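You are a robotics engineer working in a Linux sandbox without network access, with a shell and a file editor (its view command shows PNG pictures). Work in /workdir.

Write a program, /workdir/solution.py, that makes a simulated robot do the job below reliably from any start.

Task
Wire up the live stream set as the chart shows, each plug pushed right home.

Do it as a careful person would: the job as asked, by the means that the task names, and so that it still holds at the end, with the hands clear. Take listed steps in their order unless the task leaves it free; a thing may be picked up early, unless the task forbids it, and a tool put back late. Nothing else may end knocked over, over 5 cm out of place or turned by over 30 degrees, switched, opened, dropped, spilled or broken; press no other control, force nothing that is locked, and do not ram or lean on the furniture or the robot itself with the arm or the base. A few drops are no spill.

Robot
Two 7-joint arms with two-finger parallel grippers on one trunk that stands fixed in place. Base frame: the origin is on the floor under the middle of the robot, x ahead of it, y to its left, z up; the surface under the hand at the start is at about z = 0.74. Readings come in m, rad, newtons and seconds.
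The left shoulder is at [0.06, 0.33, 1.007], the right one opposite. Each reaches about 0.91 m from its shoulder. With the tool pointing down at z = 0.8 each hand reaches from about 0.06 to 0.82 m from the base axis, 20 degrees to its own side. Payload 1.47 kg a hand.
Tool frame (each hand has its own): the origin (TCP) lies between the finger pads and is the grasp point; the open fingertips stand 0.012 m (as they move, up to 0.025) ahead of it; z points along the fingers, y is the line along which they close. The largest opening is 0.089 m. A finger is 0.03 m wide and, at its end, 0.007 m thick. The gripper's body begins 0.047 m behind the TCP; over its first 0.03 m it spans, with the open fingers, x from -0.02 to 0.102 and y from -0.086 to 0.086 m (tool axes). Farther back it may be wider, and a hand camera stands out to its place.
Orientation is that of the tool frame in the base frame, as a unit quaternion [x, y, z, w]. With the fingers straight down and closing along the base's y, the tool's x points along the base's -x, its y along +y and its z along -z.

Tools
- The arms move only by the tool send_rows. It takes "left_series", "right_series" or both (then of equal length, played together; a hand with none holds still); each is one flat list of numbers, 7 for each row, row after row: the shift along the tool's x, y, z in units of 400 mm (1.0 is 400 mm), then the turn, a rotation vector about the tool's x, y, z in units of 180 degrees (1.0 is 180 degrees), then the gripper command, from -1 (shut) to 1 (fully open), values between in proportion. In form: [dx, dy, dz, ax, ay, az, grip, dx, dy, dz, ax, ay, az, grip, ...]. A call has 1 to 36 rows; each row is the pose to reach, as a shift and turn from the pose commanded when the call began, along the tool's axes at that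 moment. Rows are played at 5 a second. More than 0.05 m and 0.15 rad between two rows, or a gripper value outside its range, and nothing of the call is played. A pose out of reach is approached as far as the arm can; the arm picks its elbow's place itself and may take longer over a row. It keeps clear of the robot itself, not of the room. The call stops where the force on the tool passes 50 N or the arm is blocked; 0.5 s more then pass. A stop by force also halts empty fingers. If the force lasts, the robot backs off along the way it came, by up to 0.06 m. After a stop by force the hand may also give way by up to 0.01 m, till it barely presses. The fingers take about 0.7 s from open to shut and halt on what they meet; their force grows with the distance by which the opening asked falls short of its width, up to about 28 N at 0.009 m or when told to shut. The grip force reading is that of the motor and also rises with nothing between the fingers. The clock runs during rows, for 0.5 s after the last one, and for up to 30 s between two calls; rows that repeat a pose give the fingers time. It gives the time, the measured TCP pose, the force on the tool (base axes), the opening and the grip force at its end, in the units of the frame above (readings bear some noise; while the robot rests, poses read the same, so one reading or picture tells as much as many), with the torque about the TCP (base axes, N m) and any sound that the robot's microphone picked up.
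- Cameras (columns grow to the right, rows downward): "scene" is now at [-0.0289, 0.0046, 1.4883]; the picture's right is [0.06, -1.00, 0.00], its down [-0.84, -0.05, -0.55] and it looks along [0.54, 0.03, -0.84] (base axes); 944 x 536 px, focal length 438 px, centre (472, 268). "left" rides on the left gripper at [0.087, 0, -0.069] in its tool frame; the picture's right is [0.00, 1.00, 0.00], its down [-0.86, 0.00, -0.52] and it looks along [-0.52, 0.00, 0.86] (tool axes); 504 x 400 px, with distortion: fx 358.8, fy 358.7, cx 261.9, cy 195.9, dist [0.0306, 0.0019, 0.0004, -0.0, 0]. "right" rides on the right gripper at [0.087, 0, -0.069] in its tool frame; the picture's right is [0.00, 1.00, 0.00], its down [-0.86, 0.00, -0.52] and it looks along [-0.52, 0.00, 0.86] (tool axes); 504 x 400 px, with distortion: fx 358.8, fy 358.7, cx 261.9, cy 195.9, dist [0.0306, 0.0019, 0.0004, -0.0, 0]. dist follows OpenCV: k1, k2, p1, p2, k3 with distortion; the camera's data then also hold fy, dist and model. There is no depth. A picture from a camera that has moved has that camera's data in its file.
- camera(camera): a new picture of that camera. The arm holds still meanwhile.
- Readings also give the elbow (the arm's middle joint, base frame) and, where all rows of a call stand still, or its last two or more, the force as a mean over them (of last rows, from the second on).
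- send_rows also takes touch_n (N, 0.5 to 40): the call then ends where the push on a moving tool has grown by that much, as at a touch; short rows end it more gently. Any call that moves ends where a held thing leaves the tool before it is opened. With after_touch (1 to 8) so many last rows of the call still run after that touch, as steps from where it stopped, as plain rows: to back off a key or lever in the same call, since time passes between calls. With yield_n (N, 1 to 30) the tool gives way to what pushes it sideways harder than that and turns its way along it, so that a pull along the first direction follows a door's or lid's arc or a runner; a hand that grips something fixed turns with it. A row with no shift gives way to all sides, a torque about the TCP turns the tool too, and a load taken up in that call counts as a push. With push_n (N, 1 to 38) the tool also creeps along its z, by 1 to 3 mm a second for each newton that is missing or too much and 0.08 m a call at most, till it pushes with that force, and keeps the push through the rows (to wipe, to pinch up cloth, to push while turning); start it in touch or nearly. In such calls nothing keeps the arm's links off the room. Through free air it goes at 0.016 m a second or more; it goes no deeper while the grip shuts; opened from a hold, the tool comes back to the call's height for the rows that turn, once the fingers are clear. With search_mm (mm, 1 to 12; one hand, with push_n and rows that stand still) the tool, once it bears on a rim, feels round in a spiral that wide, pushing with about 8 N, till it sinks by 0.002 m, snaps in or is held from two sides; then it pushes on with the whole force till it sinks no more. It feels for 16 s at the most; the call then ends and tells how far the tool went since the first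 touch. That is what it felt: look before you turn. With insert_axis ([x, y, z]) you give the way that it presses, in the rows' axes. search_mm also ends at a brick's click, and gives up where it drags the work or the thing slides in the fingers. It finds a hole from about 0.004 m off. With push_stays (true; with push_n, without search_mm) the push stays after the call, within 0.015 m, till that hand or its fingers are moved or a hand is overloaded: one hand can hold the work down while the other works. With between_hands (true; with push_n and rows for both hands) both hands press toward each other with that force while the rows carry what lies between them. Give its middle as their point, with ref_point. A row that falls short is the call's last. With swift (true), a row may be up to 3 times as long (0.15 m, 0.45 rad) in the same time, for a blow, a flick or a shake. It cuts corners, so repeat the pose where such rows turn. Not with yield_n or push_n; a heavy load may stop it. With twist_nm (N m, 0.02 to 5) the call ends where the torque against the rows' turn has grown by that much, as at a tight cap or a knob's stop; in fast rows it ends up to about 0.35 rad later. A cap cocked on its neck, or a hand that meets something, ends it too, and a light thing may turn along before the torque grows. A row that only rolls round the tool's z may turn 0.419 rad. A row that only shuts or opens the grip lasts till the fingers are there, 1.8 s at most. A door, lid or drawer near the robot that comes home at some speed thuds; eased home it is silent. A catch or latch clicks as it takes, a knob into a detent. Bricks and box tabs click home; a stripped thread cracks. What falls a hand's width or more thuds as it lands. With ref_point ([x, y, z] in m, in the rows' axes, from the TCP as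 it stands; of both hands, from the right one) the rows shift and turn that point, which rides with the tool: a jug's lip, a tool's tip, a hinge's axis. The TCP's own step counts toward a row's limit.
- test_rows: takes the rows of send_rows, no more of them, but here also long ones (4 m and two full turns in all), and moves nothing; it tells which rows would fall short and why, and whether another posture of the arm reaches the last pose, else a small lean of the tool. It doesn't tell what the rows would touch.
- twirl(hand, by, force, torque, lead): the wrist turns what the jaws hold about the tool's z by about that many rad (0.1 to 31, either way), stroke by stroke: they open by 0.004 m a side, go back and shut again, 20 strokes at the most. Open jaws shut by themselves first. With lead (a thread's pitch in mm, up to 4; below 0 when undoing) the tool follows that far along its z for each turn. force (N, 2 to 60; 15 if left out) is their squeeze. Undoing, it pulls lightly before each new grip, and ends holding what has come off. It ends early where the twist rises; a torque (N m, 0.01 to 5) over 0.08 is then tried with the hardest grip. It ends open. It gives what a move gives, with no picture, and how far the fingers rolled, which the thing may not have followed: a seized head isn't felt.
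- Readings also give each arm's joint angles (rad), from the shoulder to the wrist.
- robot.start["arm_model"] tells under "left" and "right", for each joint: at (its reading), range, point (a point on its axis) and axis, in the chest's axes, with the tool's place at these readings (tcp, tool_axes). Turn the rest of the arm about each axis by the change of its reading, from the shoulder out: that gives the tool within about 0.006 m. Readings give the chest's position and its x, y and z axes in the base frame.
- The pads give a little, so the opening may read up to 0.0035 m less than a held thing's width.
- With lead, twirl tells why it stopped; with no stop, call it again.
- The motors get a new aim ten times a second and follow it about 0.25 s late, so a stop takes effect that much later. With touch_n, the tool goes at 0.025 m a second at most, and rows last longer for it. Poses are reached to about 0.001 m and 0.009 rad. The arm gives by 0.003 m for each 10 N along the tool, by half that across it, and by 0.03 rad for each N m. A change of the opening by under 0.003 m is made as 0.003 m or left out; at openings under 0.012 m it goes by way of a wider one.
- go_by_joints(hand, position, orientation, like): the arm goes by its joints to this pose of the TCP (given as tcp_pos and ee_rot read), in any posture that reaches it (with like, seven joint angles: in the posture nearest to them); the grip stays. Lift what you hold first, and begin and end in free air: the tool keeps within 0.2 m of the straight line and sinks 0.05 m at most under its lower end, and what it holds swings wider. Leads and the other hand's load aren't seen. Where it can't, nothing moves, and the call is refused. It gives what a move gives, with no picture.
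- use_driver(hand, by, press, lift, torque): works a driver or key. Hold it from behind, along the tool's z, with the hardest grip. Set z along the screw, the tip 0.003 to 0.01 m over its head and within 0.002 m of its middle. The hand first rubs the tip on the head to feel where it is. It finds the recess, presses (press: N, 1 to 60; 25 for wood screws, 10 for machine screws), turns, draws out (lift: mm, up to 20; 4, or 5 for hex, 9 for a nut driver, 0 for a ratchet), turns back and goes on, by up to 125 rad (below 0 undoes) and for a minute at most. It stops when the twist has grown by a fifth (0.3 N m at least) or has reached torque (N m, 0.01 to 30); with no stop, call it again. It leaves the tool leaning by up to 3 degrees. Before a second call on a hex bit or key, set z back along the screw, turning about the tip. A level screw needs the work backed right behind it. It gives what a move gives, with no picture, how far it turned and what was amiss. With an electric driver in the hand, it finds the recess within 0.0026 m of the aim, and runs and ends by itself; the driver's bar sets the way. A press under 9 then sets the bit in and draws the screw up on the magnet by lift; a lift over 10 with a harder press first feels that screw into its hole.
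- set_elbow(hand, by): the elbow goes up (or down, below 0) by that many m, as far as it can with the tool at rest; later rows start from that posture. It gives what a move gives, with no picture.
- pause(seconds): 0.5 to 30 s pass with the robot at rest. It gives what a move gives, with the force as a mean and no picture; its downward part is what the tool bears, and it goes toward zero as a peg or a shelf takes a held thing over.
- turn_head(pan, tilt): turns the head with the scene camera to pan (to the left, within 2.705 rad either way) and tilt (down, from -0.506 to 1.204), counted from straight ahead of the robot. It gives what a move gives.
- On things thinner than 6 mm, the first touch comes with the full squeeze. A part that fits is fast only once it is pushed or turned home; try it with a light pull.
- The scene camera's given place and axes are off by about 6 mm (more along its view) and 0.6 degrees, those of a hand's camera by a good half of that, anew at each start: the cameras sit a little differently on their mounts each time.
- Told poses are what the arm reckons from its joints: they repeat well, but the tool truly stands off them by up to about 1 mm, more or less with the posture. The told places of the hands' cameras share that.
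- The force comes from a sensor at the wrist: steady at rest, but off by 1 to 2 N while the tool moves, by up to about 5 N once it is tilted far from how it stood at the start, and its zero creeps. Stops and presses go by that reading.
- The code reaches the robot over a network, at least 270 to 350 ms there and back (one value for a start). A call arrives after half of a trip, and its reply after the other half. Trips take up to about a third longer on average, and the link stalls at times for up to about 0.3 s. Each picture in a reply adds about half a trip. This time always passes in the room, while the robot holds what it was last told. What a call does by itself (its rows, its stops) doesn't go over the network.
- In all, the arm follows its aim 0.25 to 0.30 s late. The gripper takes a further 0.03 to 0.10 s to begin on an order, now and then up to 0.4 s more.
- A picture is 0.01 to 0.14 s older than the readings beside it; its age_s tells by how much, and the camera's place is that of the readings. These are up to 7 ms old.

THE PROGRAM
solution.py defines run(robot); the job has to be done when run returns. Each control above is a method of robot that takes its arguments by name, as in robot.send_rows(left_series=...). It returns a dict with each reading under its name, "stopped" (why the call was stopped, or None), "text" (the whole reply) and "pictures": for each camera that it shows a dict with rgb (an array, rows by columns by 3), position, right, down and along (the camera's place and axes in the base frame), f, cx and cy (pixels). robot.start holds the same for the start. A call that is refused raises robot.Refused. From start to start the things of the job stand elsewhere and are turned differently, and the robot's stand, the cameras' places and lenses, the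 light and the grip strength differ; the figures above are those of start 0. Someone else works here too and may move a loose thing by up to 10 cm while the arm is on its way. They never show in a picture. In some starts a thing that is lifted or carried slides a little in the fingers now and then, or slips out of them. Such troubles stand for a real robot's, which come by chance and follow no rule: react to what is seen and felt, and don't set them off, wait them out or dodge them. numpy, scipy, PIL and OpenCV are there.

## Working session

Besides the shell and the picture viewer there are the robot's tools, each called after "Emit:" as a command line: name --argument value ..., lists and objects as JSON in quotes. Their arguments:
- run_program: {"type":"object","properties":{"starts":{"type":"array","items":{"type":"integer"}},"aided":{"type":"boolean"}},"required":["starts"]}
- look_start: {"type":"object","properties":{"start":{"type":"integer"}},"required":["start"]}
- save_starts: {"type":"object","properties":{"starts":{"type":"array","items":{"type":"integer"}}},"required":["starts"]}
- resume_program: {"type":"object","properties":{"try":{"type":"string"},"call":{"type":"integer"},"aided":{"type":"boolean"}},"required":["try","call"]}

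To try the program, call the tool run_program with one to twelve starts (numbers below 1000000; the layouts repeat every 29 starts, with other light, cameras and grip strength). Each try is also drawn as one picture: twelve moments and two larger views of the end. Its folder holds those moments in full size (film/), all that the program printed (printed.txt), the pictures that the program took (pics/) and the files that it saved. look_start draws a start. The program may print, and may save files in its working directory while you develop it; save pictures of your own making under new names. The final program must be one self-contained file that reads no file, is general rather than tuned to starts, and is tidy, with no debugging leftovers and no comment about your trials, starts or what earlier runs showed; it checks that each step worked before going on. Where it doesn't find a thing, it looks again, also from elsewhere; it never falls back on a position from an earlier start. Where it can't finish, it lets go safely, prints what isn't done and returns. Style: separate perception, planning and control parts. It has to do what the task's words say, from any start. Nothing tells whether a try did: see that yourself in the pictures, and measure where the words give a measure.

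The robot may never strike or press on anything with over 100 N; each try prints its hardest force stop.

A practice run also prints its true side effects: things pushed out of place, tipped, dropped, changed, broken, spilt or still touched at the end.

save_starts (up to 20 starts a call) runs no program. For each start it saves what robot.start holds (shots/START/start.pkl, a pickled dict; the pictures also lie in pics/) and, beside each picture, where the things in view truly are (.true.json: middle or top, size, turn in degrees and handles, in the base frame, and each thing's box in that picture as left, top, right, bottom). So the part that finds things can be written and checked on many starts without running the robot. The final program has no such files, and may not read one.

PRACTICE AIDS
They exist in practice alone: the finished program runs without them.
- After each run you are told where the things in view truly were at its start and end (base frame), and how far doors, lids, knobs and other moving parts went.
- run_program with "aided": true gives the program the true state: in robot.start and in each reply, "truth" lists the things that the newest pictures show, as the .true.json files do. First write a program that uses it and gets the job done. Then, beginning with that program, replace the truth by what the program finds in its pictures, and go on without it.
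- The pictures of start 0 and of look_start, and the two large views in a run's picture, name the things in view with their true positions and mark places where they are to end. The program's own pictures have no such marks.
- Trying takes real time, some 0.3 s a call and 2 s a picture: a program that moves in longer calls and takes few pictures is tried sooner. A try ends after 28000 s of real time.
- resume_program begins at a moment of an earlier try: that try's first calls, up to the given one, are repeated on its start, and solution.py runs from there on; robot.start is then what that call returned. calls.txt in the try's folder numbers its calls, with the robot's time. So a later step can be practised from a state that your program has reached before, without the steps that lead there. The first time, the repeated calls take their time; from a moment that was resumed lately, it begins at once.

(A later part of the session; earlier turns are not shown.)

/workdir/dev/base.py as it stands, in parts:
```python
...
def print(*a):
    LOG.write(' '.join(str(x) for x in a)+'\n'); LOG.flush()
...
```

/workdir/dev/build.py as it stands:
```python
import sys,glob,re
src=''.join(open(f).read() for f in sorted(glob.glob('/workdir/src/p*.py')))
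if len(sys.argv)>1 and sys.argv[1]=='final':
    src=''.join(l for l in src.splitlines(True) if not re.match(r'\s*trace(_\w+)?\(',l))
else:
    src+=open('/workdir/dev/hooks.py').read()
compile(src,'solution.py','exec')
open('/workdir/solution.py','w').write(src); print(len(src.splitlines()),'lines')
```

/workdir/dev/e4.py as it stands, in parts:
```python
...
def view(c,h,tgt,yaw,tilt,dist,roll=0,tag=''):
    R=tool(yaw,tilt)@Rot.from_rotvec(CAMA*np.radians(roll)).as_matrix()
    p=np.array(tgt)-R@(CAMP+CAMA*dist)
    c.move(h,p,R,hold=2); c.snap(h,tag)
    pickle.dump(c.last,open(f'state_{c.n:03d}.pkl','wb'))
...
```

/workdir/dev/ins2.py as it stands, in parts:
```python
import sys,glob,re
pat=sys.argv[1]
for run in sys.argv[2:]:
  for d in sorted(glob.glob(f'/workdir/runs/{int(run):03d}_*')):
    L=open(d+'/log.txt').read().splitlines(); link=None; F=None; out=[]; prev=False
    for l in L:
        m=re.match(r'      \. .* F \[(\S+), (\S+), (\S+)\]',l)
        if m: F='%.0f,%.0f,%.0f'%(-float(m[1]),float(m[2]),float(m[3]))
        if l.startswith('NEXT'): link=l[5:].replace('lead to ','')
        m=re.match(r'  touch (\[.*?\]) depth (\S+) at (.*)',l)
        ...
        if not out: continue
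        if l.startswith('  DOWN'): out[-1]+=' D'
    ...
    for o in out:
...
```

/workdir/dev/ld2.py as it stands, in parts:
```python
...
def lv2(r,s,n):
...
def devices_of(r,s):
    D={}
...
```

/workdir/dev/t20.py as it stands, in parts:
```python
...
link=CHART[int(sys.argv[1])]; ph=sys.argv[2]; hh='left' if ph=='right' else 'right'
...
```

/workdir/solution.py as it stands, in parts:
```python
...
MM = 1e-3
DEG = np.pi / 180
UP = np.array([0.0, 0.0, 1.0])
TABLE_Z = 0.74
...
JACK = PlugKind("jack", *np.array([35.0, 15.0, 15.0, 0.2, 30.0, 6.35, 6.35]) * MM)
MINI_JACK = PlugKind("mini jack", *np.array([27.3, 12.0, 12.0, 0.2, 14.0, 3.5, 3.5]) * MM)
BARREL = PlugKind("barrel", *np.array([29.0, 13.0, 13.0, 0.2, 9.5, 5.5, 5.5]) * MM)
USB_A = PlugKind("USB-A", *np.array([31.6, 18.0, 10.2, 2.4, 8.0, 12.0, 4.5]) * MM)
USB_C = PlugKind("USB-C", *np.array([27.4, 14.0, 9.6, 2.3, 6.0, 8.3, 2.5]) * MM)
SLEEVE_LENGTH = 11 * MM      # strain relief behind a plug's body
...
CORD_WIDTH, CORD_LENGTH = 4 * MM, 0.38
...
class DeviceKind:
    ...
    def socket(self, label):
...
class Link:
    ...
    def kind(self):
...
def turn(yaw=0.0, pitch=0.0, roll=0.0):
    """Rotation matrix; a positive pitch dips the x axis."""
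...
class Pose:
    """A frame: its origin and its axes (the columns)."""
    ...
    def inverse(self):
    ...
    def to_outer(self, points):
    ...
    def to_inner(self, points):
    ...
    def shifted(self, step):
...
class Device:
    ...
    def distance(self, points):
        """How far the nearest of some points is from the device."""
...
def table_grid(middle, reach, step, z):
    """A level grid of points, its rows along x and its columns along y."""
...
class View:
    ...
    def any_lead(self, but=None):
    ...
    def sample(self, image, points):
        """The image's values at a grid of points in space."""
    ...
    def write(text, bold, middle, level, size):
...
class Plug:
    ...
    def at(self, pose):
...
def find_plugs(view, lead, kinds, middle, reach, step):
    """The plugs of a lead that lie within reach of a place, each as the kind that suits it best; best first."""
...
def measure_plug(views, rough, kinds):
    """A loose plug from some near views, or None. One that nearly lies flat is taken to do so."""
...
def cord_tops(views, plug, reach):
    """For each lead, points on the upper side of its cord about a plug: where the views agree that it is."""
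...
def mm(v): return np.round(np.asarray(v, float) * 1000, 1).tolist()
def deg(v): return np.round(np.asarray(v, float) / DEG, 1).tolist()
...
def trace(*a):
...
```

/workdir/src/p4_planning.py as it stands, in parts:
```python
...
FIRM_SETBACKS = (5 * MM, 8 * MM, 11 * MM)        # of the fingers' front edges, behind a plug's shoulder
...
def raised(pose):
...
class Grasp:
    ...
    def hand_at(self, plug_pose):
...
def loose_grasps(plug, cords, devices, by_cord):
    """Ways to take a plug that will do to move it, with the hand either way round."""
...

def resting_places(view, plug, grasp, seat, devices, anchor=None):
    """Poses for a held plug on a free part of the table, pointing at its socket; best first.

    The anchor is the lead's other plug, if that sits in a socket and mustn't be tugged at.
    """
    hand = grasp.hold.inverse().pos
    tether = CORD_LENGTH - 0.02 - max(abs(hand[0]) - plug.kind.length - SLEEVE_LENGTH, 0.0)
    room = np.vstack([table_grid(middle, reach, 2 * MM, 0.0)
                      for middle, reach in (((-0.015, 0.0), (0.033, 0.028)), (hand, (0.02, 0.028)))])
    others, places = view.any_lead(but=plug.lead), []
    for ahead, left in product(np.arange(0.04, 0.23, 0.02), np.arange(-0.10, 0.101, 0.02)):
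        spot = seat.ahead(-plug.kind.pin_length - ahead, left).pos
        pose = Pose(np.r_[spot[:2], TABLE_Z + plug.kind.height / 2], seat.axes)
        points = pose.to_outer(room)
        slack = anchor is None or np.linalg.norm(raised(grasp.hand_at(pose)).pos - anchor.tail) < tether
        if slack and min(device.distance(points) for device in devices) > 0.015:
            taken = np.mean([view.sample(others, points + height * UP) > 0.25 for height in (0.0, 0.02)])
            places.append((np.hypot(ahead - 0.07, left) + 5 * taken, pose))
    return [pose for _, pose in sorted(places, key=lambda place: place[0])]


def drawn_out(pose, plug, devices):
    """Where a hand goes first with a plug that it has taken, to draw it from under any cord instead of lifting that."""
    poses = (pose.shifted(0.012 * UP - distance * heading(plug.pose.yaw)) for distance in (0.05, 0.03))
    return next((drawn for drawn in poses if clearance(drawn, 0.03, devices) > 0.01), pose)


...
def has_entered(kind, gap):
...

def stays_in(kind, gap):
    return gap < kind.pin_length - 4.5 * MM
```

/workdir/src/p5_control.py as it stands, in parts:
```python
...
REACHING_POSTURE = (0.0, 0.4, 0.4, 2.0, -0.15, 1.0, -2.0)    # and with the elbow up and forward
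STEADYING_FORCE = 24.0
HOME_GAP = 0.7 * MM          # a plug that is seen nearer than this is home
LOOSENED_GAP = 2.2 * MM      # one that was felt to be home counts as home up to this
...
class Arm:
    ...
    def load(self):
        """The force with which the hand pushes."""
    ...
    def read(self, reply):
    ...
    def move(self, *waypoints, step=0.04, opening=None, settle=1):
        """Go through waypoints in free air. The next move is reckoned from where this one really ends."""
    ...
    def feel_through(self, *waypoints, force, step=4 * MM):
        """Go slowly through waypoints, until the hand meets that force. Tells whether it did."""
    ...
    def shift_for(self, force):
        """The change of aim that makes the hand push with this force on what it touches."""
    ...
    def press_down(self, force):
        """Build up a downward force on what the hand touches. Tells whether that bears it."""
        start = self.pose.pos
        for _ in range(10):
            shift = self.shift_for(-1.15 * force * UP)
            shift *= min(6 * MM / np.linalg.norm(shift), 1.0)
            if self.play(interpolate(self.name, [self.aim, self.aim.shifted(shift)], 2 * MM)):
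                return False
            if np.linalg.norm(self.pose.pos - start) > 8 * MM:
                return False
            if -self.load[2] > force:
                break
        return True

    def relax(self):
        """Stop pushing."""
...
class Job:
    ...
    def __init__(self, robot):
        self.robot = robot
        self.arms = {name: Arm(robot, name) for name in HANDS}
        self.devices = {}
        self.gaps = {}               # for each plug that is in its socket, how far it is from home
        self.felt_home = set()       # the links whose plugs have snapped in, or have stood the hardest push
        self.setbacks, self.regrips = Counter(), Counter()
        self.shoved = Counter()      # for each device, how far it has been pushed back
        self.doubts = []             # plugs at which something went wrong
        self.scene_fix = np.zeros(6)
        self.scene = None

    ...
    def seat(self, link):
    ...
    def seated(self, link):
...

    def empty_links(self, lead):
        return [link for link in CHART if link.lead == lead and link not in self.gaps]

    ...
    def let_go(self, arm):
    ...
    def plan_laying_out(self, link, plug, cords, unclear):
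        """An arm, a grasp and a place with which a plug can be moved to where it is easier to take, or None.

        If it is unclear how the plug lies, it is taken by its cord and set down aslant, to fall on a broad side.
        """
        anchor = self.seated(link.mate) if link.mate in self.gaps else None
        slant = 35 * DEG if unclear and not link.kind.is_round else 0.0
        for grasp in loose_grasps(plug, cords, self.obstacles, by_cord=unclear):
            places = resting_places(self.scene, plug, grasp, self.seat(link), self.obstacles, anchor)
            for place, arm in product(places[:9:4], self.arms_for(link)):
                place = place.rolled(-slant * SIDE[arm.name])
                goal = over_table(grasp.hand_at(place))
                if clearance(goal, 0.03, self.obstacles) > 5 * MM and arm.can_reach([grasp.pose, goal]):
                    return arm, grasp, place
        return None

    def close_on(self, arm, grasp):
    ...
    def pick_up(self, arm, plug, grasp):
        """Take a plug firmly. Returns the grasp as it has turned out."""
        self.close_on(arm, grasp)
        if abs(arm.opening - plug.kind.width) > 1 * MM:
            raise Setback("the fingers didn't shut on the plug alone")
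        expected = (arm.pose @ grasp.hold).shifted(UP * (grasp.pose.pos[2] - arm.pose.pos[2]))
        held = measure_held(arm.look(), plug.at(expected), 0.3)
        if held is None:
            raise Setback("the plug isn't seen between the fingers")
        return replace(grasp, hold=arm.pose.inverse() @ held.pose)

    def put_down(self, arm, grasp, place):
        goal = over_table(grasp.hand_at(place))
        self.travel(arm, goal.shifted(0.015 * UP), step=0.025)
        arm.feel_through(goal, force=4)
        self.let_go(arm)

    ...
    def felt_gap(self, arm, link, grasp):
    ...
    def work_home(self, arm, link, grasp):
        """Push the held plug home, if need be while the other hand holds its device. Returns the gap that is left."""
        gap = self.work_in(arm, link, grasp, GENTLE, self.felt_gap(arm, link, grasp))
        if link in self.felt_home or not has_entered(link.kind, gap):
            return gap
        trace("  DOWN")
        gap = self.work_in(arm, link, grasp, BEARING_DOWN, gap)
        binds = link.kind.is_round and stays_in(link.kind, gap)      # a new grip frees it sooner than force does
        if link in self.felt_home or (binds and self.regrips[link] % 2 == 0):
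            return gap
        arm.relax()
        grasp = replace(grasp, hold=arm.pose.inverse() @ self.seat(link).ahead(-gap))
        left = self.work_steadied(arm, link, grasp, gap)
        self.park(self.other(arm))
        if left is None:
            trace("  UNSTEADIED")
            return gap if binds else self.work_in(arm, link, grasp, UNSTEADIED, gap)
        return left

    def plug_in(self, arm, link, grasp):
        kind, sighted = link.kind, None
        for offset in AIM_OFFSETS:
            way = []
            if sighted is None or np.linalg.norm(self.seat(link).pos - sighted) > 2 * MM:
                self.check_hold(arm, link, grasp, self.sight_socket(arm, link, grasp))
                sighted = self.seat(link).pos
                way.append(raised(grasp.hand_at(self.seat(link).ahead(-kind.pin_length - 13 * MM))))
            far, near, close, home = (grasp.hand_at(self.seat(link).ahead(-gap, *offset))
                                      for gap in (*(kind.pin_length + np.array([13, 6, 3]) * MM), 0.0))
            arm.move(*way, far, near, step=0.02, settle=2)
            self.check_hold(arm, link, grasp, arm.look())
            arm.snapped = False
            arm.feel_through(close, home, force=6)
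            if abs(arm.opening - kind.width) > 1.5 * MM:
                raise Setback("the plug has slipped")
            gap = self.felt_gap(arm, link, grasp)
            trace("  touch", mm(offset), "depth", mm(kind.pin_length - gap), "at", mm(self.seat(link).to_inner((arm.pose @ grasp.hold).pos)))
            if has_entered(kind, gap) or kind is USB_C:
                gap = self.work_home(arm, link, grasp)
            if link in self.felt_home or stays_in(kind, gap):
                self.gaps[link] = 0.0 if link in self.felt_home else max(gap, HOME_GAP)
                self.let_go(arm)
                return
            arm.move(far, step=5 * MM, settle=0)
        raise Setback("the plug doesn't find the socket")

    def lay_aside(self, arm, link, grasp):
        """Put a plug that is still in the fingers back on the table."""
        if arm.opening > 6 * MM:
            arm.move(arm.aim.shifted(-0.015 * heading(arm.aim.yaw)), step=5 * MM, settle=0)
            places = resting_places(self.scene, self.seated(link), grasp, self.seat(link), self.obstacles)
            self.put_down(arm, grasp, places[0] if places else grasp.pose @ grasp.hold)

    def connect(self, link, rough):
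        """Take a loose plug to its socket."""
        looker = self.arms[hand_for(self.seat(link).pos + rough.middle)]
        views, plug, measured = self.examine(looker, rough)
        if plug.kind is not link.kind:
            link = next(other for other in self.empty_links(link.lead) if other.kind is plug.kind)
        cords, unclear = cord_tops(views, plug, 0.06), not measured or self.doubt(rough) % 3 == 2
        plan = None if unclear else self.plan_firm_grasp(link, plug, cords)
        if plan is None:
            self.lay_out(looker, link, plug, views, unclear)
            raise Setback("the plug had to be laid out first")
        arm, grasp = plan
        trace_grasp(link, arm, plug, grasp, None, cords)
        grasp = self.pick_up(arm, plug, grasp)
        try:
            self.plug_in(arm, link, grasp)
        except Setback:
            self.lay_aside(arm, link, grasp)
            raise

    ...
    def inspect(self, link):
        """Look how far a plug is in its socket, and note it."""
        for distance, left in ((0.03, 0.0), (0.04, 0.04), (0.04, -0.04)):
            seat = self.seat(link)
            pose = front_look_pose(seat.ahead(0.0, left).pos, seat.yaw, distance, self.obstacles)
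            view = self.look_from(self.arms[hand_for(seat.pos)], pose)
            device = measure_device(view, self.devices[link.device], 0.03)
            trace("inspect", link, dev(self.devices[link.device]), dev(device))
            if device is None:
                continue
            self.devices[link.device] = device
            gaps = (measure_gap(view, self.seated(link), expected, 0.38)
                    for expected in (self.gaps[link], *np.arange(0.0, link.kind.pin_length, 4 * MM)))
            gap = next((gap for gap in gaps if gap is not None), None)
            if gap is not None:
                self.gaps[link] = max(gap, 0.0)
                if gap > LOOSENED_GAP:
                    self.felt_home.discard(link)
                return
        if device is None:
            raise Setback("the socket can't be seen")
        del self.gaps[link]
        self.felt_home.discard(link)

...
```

View /workdir/v/b.png

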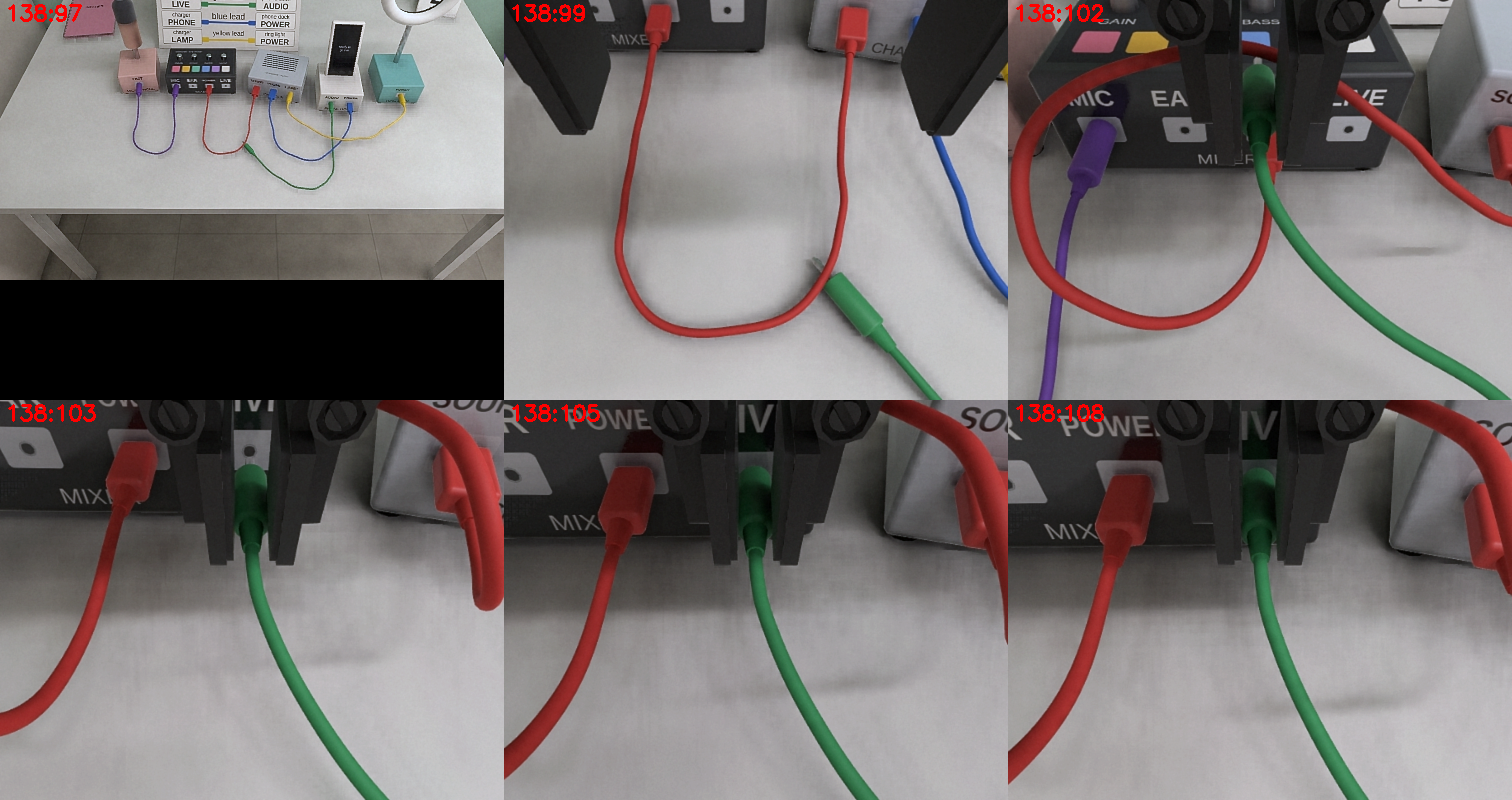

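```bash
cd /workdir && python3 - <<'EOF'
import re
p='src/p4_planning.py'; s=open(p).read()
old=s[s.index("def resting_places("):s.index("def drawn_out(")]
new='''def lay_down_poses(plug, seat):
    """Where a plug might be put down: (cost, pose). Best before its socket, else back from where it lies."""
    def lying(pose):
        return Pose(np.r_[pose.pos[:2], TABLE_Z + plug.kind.height / 2], pose.axes)
    for ahead, left in product(np.arange(0.04, 0.23, 0.02), np.arange(-0.10, 0.101, 0.02)):
        yield np.hypot(ahead - 0.07, left), lying(seat.ahead(-plug.kind.pin_length - ahead, left))
    for back, swing in product(np.arange(0.04, 0.15, 0.02), np.arange(-60, 61, 15) * DEG):
        yield 1 + abs(back - 0.08), lying(Pose(plug.pose.pos, turn(plug.pose.yaw + swing)).ahead(-back))


def resting_places(view, plug, grasp, seat, devices, anchor=None):
    """Poses for a held plug on a free part of the table; best first.

    The anchor is the lead's other plug, if that sits in a socket and mustn't be tugged at.
    """
    hand = grasp.hold.inverse().pos
    tether = CORD_LENGTH - 0.02 - max(abs(hand[0]) - plug.kind.length - SLEEVE_LENGTH, 0.0)
    room = np.vstack([table_grid(middle, reach, 2 * MM, 0.0)
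                      for middle, reach in (((-0.015, 0.0), (0.033, 0.028)), (hand, (0.02, 0.028)))])

    def suits_anchor(pose):
        return (np.linalg.norm(raised(grasp.hand_at(pose)).pos - anchor.tail) < tether
                and np.linalg.norm((plug.at(pose).middle - anchor.tail)[:2]) > 0.05)
    others, places = view.any_lead(but=plug.lead), []
    for cost, pose in lay_down_poses(plug, seat):
        points = pose.to_outer(room)
        if (anchor is None or suits_anchor(pose)) and min(device.distance(points) for device in devices) > 0.015:
            taken = np.mean([view.sample(others, points + height * UP) > 0.25 for height in (0.0, 0.02)])
            places.append((cost + 5 * taken, pose))
    return [pose for _, pose in sorted(places, key=lambda place: place[0])]


def would_hook(plug, cords):
    """Whether a cord lies across a plug's pin."""
    ahead, left, _ = plug.pose.to_inner(np.vstack(list(cords.values()))).T
    return np.sum((abs(left) < 6 * MM) & (ahead > -FIRM_SETBACKS[-1]) & (ahead < plug.kind.pin_length + 3 * MM)) > 10


'''
s=s.replace(old,new)
s=s.replace('''def stays_in(kind, gap):
    return gap < kind.pin_length - 4.5 * MM''','''def stays_in(kind, gap):
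    return gap < kind.pin_length - (4.5 if kind.is_round else 3.0) * MM''')
open(p,'w').write(s)

p='src/p5_control.py'; s=open(p).read()
s=s.replace('''            shift = self.shift_for(-1.15 * force * UP)
''','''            shift = self.shift_for(-1.15 * force * UP) * [0.4, 0.4, 1.0]      # propped up, the arm is stiffer sideways
''')
s=s.replace("STEADYING_FORCE = 24.0","STEADYING_FORCE = 22.0")
s=s.replace('''        self.close_on(arm, grasp)
        arm.move(drawn_out(arm.aim, plug, self.obstacles), step=0.015, settle=0)
        self.put_down(arm, grasp, place)
''','''        self.close_on(arm, grasp)
        if abs(grasp.hold.pos[0]) < 0.12:
            self.draw_out(arm, plug)
        self.put_down(arm, grasp, place)
''')
s=s.replace('''    def put_down(self, arm, grasp, place):
''','''    def draw_out(self, arm, plug):
        arm.move(drawn_out(arm.aim, plug, self.obstacles), step=0.015, settle=0)

    def put_down(self, arm, grasp, place):
''')
s=s.replace('''            if link in self.felt_home or stays_in(kind, gap):
                self.gaps[link] = 0.0 if link in self.felt_home else max(gap, HOME_GAP)
                self.let_go(arm)
                return
            arm.move(far, step=5 * MM, settle=0)
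''','''            if link in self.felt_home or stays_in(kind, gap) or not self.draw_back(arm, link, grasp):
                self.gaps[link] = 0.0 if link in self.felt_home else max(gap, HOME_GAP)
                self.let_go(arm)
                return
''')
s=s.replace('''    def plug_in(self, arm, link, grasp):
''','''    def draw_back(self, arm, link, grasp):
        """Draw the held plug clear of its socket. Tells whether it came, and wasn't held fast there."""
        arm.relax()
        back = link.kind.pin_length + 13 * MM - self.felt_gap(arm, link, grasp)
        return back <= 0 or not arm.feel_through(arm.aim.shifted(-back * self.seat(link).axes[:, 0]), force=5)

    def plug_in(self, arm, link, grasp):
''')
old=s[s.index("    def lay_aside("):s.index("    def connect(")]
new='''    def lay_aside(self, arm, link, grasp):
        """Put a plug that is still in the fingers back on the table, unless it sticks in its socket."""
        if arm.opening < 6 * MM:
            return
        if self.draw_back(arm, link, grasp):
            anchor = self.anchor(link)
            places = resting_places(self.scene, self.seated(link), grasp, self.seat(link), self.obstacles, anchor)
            self.put_down(arm, grasp, places[0] if places else grasp.pose @ grasp.hold)
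        else:
            self.gaps[link] = max(self.felt_gap(arm, link, grasp), HOME_GAP)

'''
s=s.replace(old,new)
s=s.replace('''        anchor = self.seated(link.mate) if link.mate in self.gaps else None
''','')
s=s.replace('''self.seat(link), self.obstacles, anchor)
            for place''','''self.seat(link), self.obstacles, self.anchor(link))
            for place''')
s=s.replace('''    def empty_links(self, lead):
''','''    def anchor(self, link):
        return self.seated(link.mate) if link.mate in self.gaps else None

    def empty_links(self, lead):
''')
s=s.replace('''        grasp = self.pick_up(arm, plug, grasp)
        try:
''','''        grasp = self.pick_up(arm, plug, grasp)
        if would_hook(plug, cords):
            trace("  WOULD HOOK")
            self.draw_out(arm, plug)
        try:
''')
s=s.replace('''        self.setbacks, self.regrips = Counter(), Counter()
''','''        self.loosened = set()        # the links whose plugs were home once, and may not snap again
        self.setbacks, self.regrips = Counter(), Counter()
''')
s=s.replace('''        if link in self.felt_home or not has_entered(link.kind, gap):
            return gap
''','''        if link in self.felt_home or not has_entered(link.kind, gap) or (link in self.loosened and gap < 0.3 * MM):
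            return gap
''')
s=s.replace('''                if gap > LOOSENED_GAP:
                    self.felt_home.discard(link)
''','''                if gap > LOOSENED_GAP and link in self.felt_home:
                    self.felt_home.remove(link)
                    self.loosened.add(link)
''')
open(p,'w').write(s)
EOF
python3 dev/build.py && cd dev && cat > t40.py <<'EOF'
from ld2 import *
import solution as S
from solution import *
for st,sc,vs in ((139,96,range(99,105)),(143,96,range(97,103))):
    views=[lv2(30,st,n) for n in vs]; scene=lv2(30,st,sc)
    devs=devices_of(30,st)
    rough=find_plugs(views[0],'green',{MINI_JACK},(0.6,0.108),(0.02,0.02),1*MM)[0][1]
    plug=measure_plug(views[:3],rough,{MINI_JACK})
    cords=cord_tops(views,plug,0.2)
    anchor=Plug('green',MINI_JACK,devs['mixer'].seat('LIVE')); print(mm(plug.pose.pos),deg(plug.pose.yaw),mm(anchor.tail))
    for g in loose_grasps(plug,cords,list(devs.values()),False)[:2]:
        pl=resting_places(scene,plug,g,devs['phone dock'].seat('AUDIO'),list(devs.values()),anchor)
        print(' G',mm(g.pose.pos),deg(g.pose.yaw),round(g.cost,1),g.free,len(pl),[(mm(p.pos[:2]),deg(p.yaw),mm(g.hand_at(p).pos[:2])) for p in pl[:5]])
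EOF
python3 t40.py
cat > t41.py <<'EOF'
import glob,pickle,sys
sys.path.insert(0,'/workdir')
from solution import *
K={k.name:k for k in (JACK,MINI_JACK,BARREL,USB_A,USB_C)}
n=0
for f in sorted(glob.glob('/workdir/runs/0[23][05-9]_*/grasp_*.pkl')):
    g=pickle.load(open(f,'rb')); plug=Plug(g['lead'],K[g['kind']],Pose(*g['plug'])); n+=1
    a,l,z=plug.pose.to_inner(g['cords']).T
    m=(abs(l)<6*MM)&(a>-11*MM)&(a<plug.kind.pin_length+3*MM)
    if m.sum(): print(f[14:],g['lead'],g['kind'],m.sum(),mm([a[m].min(),a[m].max()]),mm(z[m].max()))
print(n)
EOF
python3 t41.py
```

```text
2122 lines
[608.7, 113.1, 746.0] 10.8 [603.1, 212.5, 774.0]
 G [434.9, 126.6, 765.5] -47.5 28.0 True 5 [([556.4, 173.7], -49.2, [437.6, 311.2]), ([569.5, 158.5], -49.2, [450.6, 296.1]), ([559.0, 146.8], -34.2, [408.7, 248.9]), ([582.5, 143.4], -49.2, [463.7, 280.9]), ([575.6, 135.6], -34.2, [425.2, 237.7])]
 G [429.3, 133.4, 765.5] -57.0 29.5 True 3 [([569.5, 158.5], -49.2, [444.9, 302.7]), ([582.5, 143.4], -49.2, [458.0, 287.6]), ([575.6, 135.6], -34.2, [417.9, 242.6])]
[613.5, 104.1, 746.0] 0.7 [586.5, 177.0, 774.0]
 G [427.1, 117.9, 765.5] -40.4 30.5 True 2 [([578.6, 123.7], -29.3, [413.8, 216.3]), ([574.7, 114.0], -14.3, [391.5, 160.8])]
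 G [422.0, 125.1, 765.5] -52.8 30.7 True 1 [([578.6, 123.7], -29.3, [406.2, 220.6])]
020_start8/grasp_027.pkl green mini jack 179 [-10.9, 6.7] 16.0
025_start53/grasp_064.pkl yellow barrel 14 [-10.5, -3.5] 15.5
025_start57/grasp_097.pkl green mini jack 1 [-9.4, -9.4] 21.0
026_start127/grasp_128.pkl green mini jack 169 [-11.0, 16.8] 23.5
026_start127/grasp_141.pkl green mini jack 9 [14.2, 16.8] 28.5
026_start128/grasp_074.pkl blue USB-A 64 [-6.3, 10.6] 19.4
026_start133/grasp_105.pkl green mini jack 8 [-4.8, 5.2] -4.0
029_start127/grasp_021.pkl green mini jack 2 [15.9, 16.9] 1.0
030_start138/grasp_100.pkl green mini jack 119 [-10.2, 8.7] 28.5
203
```

Emit:
run_program --starts '[139,143,138,142]'

```text
start 139: the program ran to its end; ended at 945 s after 467 calls; force stops 0; side effects: none; picture: runs/031_start139/film.png
truly, at the start (base frame, m): purple lead middle [0.375, 0.411, 0.743]; purple plug middle [0.511, 0.441, 0.747], turned -101.0 degrees; purple plug middle [0.49, 0.335, 0.747], turned -101.0 degrees; red lead middle [0.403, 0.184, 0.744]; red plug middle [0.481, 0.29, 0.745], turned -58.0 degrees; red plug middle [0.527, 0.19, 0.745], turned -60.0 degrees; green lead middle [0.436, 0.202, 0.744]; green plug middle [0.565, 0.235, 0.746], turned -102.0 degrees; green plug middle [0.542, 0.127, 0.746], turned -98.0 degrees; blue lead middle [0.339, 0.065, 0.741]; blue plug middle [0.457, 0.092, 0.745], turned -100.0 degrees; blue plug middle [0.45, 0.002, 0.745], turned -102.0 degrees; yellow lead middle [0.444, -0.163, 0.743]; yellow plug middle [0.573, -0.162, 0.746], turned -115.0 degrees; yellow plug middle [0.528, -0.26, 0.746], turned -115.0 degrees; ring light middle [0.705, -0.245, 0.929], turned -90.0 degrees
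truly, at the end (base frame, m): purple lead middle [0.513, 0.393, 0.756]; purple plug middle [0.638, 0.462, 0.774], turned -76.0 degrees; purple plug middle [0.638, 0.343, 0.774], turned -90.0 degrees; red lead middle [0.529, 0.175, 0.755]; red plug middle [0.63, 0.255, 0.773], turned -90.0 degrees; red plug middle [0.651, 0.114, 0.774], turned -80.0 degrees; green lead middle [0.536, 0.079, 0.758]; green plug middle [0.633, 0.211, 0.774], turned -90.0 degrees; green plug middle [0.642, -0.048, 0.774], turned -90.0 degrees; blue lead middle [0.537, -0.013, 0.754]; blue plug middle [0.66, 0.069, 0.773], turned -79.0 degrees; blue plug middle [0.638, -0.096, 0.773], turned -91.0 degrees; yellow lead middle [0.55, -0.107, 0.758]; yellow plug middle [0.669, 0.024, 0.774], turned -78.0 degrees; yellow plug middle [0.625, -0.245, 0.774], turned -90.0 degrees; microphone middle [0.699, 0.477, 0.863], turned -76.0 degrees

start 143: the program ran to its end; ended at 793 s after 377 calls; force stops 0; side effects: none; picture: runs/031_start143/film.png
truly, at the start (base frame, m): purple lead middle [0.427, 0.428, 0.743]; purple plug middle [0.565, 0.417, 0.747], turned -118.0 degrees; purple plug middle [0.515, 0.321, 0.747], turned -118.0 degrees; red lead middle [0.412, 0.213, 0.743]; red plug middle [0.529, 0.262, 0.745], turned -92.0 degrees; red plug middle [0.525, 0.147, 0.745], turned -93.0 degrees; green lead middle [0.467, 0.118, 0.744]; green plug middle [0.56, 0.206, 0.746], turned -77.0 degrees; green plug middle [0.6, 0.104, 0.746], turned -70.0 degrees; blue lead middle [0.346, -0.037, 0.742]; blue plug middle [0.474, -0.039, 0.745], turned -116.0 degrees; blue plug middle [0.426, -0.136, 0.745], turned -116.0 degrees; yellow lead middle [0.391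, -0.31, 0.743]; yellow plug middle [0.479, -0.216, 0.746], turned -68.0 degrees; yellow plug middle [0.52, -0.316, 0.746], turned -68.0 degrees; ring light middle [0.705, -0.295, 0.929], turned -90.0 degrees
truly, at the end (base frame, m): purple lead middle [0.522, 0.361, 0.756]; purple plug middle [0.659, 0.416, 0.774], turned -76.0 degrees; purple plug middle [0.634, 0.307, 0.774], turned -96.0 degrees; red lead middle [0.512, 0.154, 0.755]; red plug middle [0.616, 0.22, 0.773], turned -93.0 degrees; red plug middle [0.634, 0.09, 0.774], turned -92.0 degrees; green lead middle [0.516, 0.044, 0.758]; green plug middle [0.617, 0.176, 0.774], turned -95.0 degrees; green plug middle [0.611, -0.091, 0.774], turned -89.0 degrees; blue lead middle [0.511, -0.042, 0.754]; blue plug middle [0.632, 0.044, 0.774], turned -91.0 degrees; blue plug middle [0.608, -0.139, 0.773], turned -90.0 degrees; yellow lead middle [0.537, -0.146, 0.76]; yellow plug middle [0.632, -0.002, 0.774], turned -90.0 degrees; yellow plug middle [0.625, -0.295, 0.774], turned -91.0 degrees

start 138: the program ran to its end; ended at 939 s after 425 calls; force stops 0; side effects: none; picture: runs/031_start138/film.png
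truly, at the start (base frame, m): purple lead middle [0.529, 0.284, 0.743]; purple plug middle [0.651, 0.349, 0.747], turned -85.0 degrees; purple plug middle [0.66, 0.241, 0.747], turned -85.0 degrees; red lead middle [0.531, 0.104, 0.743]; red plug middle [0.658, 0.121, 0.745], turned -107.0 degrees; red plug middle [0.626, 0.018, 0.745], turned -107.0 degrees; green lead middle [0.448, -0.096, 0.743]; green plug middle [0.535, 0.002, 0.746], turned -66.0 degrees; green plug middle [0.579, -0.096, 0.746], turned -66.0 degrees; blue lead middle [0.483, -0.219, 0.743]; blue plug middle [0.588, -0.145, 0.745], turned -80.0 degrees; blue plug middle [0.607, -0.252, 0.745], turned -80.0 degrees; yellow lead middle [0.436, -0.388, 0.743]; yellow plug middle [0.516, -0.287, 0.746], turned -63.0 degrees; yellow plug middle [0.565, -0.383, 0.746], turned -63.0 degrees
truly, at the end (base frame, m): purple lead middle [0.594, 0.234, 0.756]; purple plug middle [0.721, 0.295, 0.774], turned -82.0 degrees; purple plug middle [0.718, 0.189, 0.774], turned -84.0 degrees; red lead middle [0.608, 0.054, 0.755]; red plug middle [0.719, 0.101, 0.773], turned -86.0 degrees; red plug middle [0.723, -0.016, 0.773], turned -109.0 degrees; green lead middle [0.591, -0.063, 0.756]; green plug middle [0.727, 0.057, 0.774], turned -84.0 degrees; green plug middle [0.649, -0.208, 0.774], turned -93.0 degrees; blue lead middle [0.573, -0.131, 0.756]; blue plug middle [0.707, -0.059, 0.774], turned -110.0 degrees; blue plug middle [0.643, -0.255, 0.774], turned -93.0 degrees; yellow lead middle [0.596, -0.238, 0.764]; yellow plug middle [0.69, -0.102, 0.774], turned -109.0 degrees; yellow plug middle [0.675, -0.395, 0.774], turned -90.0 degrees

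start 142: the program ran to its end; ended at 754 s after 346 calls; force stops 0; side effects: none; picture: runs/031_start142/film.png
truly, at the start (base frame, m): purple lead middle [0.513, 0.267, 0.743]; purple plug middle [0.611, 0.364, 0.747], turned -69.0 degrees; purple plug middle [0.651, 0.263, 0.747], turned -69.0 degrees; red lead middle [0.476, 0.197, 0.743]; red plug middle [0.561, 0.293, 0.745], turned -66.0 degrees; red plug middle [0.604, 0.193, 0.745], turned -66.0 degrees; green lead middle [0.372, 0.122, 0.738]; green plug middle [0.491, 0.181, 0.746], turned -88.0 degrees; green plug middle [0.491, 0.074, 0.746], turned -86.0 degrees; blue lead middle [0.453, -0.113, 0.743]; blue plug middle [0.552, -0.031, 0.745], turned -76.0 degrees; blue plug middle [0.58, -0.136, 0.745], turned -76.0 degrees; yellow lead middle [0.529, -0.345, 0.743]; yellow plug middle [0.646, -0.291, 0.746], turned -90.0 degrees; yellow plug middle [0.646, -0.399, 0.746], turned -90.0 degrees; ring light middle [0.755, -0.345, 0.929], turned -90.0 degrees
truly, at the end (base frame, m): purple lead middle [0.614, 0.3, 0.756]; purple plug middle [0.758, 0.357, 0.774], turned -76.0 degrees; purple plug middle [0.718, 0.255, 0.774], turned -85.0 degrees; red lead middle [0.59, 0.102, 0.756]; red plug middle [0.717, 0.166, 0.773], turned -84.0 degrees; red plug middle [0.69, 0.034, 0.774], turned -90.0 degrees; green lead middle [0.615, -0.015, 0.761]; green plug middle [0.725, 0.122, 0.774], turned -84.0 degrees; green plug middle [0.705, -0.149, 0.774], turned -86.0 degrees; blue lead middle [0.587, -0.11, 0.754]; blue plug middle [0.69, -0.012, 0.774], turned -89.0 degrees; blue plug middle [0.703, -0.196, 0.773], turned -89.0 degrees; yellow lead middle [0.591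, -0.198, 0.757]; yellow plug middle [0.691, -0.058, 0.774], turned -89.0 degrees; yellow plug middle [0.675, -0.345, 0.774], turned -91.0 degrees
```

```bash
cd /workdir && python3 dev/sum.py 31; python3 dev/ins2.py ' D|\[0.0, 2.1|\[1.6|\[-1.6' 31 | cut -c1-500; grep -c 'WOULD HOOK' runs/031*/log.txt
```

```text
== 031_start138 
    278   hold red lead to charger SOUND right roll -0.0 spot [27.4, 1.4] z [-0.57 -0.68  0.47] cam [-0.81  0.57 -0.15
    286   hold red lead to charger SOUND right roll -0.0 spot [55.0, 0.0] z [-0.27 -0.32  0.91] cam [-0.96  0.05 -0.27
    439   hold blue lead to charger PHONE left roll 0.0 spot [10.0, 62.5] z [-0.22  0.6   0.77] cam [-0.97 -0.08 -0.22
    snaps 10 gaps [0.1, 1.0, -0.5, 0.2, 0.6, -0.3, 0.5, -0.2, 0.0, 0.0] minfit 0.67
    moved {'cha': (37, -8.0), 'mix': (13, 5.4), 'mic': (4, 0.4), 'pho': (2, 0.4), 'rin': (0, 0.0)}
== 031_start139 
    373 SETBACK ['yellow lead to ring light POWER'] the plug has slid in the fingers
    638 SETBACK ['green lead to phone dock AUDIO'] the plug had to be laid out first
    675 SETBACK ['green lead to phone dock AUDIO'] the fingers came down on something
    714 SETBACK ['green lead to phone dock AUDIO'] the fingers came down on something
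    756 SETBACK ['green lead to phone dock AUDIO'] the plug had to be laid out first
    snaps 10 gaps [-0.1, -0.0, 0.2, 0.2, 0.3, -0.2, -0.1, 0.1, 0.2, -0.0] minfit 0.67
    moved {'pho': (10, -1.1), 'mic': (1, 0.2), 'mix': (3, 0.8), 'cha': (2, 0.7), 'rin': (1, 0.1)}
== 031_start142 
    snaps 10 gaps [0.1, 0.2, 0.8, 0.6, 0.0, -0.1, 0.0, -0.0, 0.5, -0.1] minfit 0.66
    moved {'mix': (9, -1.0), 'mic': (1, 0.2), 'cha': (4, -0.8), 'pho': (5, 0.0), 'rin': (1, 0.0)}
== 031_start143 
    624 SETBACK ['green lead to phone dock AUDIO'] the plug had to be laid out first
    657 SETBACK ['green lead to phone dock AUDIO'] the plug had to be laid out first
    snaps 10 gaps [-0.0, 0.3, 1.2, 0.6, 0.1, 0.1, 0.2, 0.2, 0.3, 0.1] minfit 0.67
    moved {'mic': (2, 0.6), 'mix': (5, -0.6), 'cha': (3, -0.6), 'pho': (2, -0.9), 'rin': (0, -0.2)}
 138 purple microphone OUT    [0.0, 0.6] [-18.0, 0.2, 0.1] | 11.8(5,-0,-0;1.4) 9.5(13,0,1;4.0) D 5.5(6,-0,1;4.5) 0.3(15,2,8;4.0)*
 138 red charger SOUND        [0.0, 0.6] [-4.6, -0.4, -0.3] | 2.6(6,1,2;1.3) 1.0(6,-0,0;3.7) D -0.4(2,-0,3;9.2) U -2.4(3,1,5;15.5) -2.9(4,0,5;15.4) REGRIP 1.9(6,1,4;18.6) D 1.0(7,0,8;21.3) -0.2(5,1,7;23.4) H H -3.0(10,1,6;23.5)*
 138 blue charger PHONE       [0.0, 2.1] [-4.4, -0.2, 0.6] | 2.5(6,-2,0;24.9) 1.5(6,0,-2;28.2) D 0.0(10,-2,5;31.3) H -0.7(12,-2,4;31.3) -2.2(14,-1,2;31.3)*
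 138 green mixer LIVE         [0.0, 0.6] [-7.1, -0.4, -0.4] | 6.8(7,0,0;6.5) D 5.7(8,-1,1;8.6) 5.1(9,-1,3;9.8) REGRIP 1.7(6,-1,2;13.3) D 0.2(6,-2,4;15.5) -2.1(9,1,8;18.0)*
 138 yellow charger LAMP      [0.0, 0.6] [-5.5, 0.1, 0.0] | 2.5(4,-1,-0;34.5) D -1.4(7,-3,5;37.4)*
 139 yellow charger LAMP      [0.0, 0.6] [-7.7, 0.4, -0.2] | 2.6(5,1,-2;1.2) D -2.2(11,-1,5;1.9)*
 139 green mixer LIVE         [0.0, 0.6] [-7.0, -0.9, -0.1] | 3.0(11,-0,2;1.2) 2.1(9,-2,-1;3.3) D -2.1(9,1,4;3.6)*
 139 green phone dock AUDIO   [0.0, 0.6] [-10.6, 0.9, -0.5] | 5.9(2,0,-5;3.7) D 3.7(6,1,0;4.5) 2.5(8,0,4;7.9) REGRIP -1.6(5,1,-1;9.0)*
 142 blue phone dock POWER    [0.0, 0.6] [-3.9, 1.1, 0.0] | 2.9(12,-1,5;0.4) 2.1(8,-0,2;0.9) 1.2(7,1,1;1.5) D -0.1(11,-1,6;3.0) -1.4(10,1,8;3.0)*
 142 yellow charger LAMP      [0.0, 0.6] [-6.4, -0.0, 0.0] | 3.1(11,-2,3;1.6) D -0.6(9,-1,5;1.7)*
 142 green phone dock AUDIO   [0.0, 0.6] [-6.5, 0.5, -0.2] | 2.3(12,-0,3;3.5) 0.8(7,2,-1;4.1) D -2.7(12,-0,5;4.1)*
 142 red charger SOUND        [0.0, 2.1] [-6.5, -0.1, 0.6] | 2.8(6,0,-1;2.5) 0.8(10,1,1;4.1) D -1.8(14,2,7;4.8)*
 142 purple mixer MIC         [0.0, 0.6] [-15.3, -0.3, -0.0] | 10.2(8,-0,1;4.2) 7.3(10,1,1;6.1) D 3.7(6,0,2;7.2) -0.1(10,2,6;9.3) REGRIP -1.0(9,0,1;10.4)*
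 142 purple microphone OUT    [0.0, 0.6] [-14.7, -0.5, -0.6] | 10.2(9,1,2;1.1) D 5.6(6,-1,2;1.3) 0.9(12,0,8;1.2)*
 143 purple mixer MIC         [0.0, 0.6] [-14.4, 0.4, -0.5] | 9.0(10,2,1;-0.1) 7.3(8,3,-3;3.8) D 2.8(6,0,1;4.8) -1.1(11,1,6;4.9) -2.2(12,-0,8;5.0)*
 143 purple microphone OUT    [0.0, 0.6] [-15.5, -0.2, -0.3] | 10.6(8,0,1;0.5) 8.2(9,0,-0;2.7) D 4.5(8,1,2;2.4) -0.3(12,1,6;2.3)*
 143 yellow charger LAMP      [0.0, 2.1] [-3.4, -0.1, 0.5] | -1.8(7,-2,-1;2.6)*
 143 red charger SOUND        [0.0, 0.6] [-5.0, -0.6, -0.0] | 3.0(7,0,2;3.0) 1.7(13,1,3;3.0) 1.5(8,0,-0;4.0) -0.1(6,-1,-1;4.9) D -2.3(14,1,8;5.4)*
 143 green phone dock AUDIO   [0.0, 0.6] [-3.4, 0.8, -1.6] | 0.1(4,2,-2;1.1) D -2.7(15,-0,9;1.0)*
runs/031_start138/log.txt:1
runs/031_start139/log.txt:1
runs/031_start142/log.txt:0
runs/031_start143/log.txt:0
```

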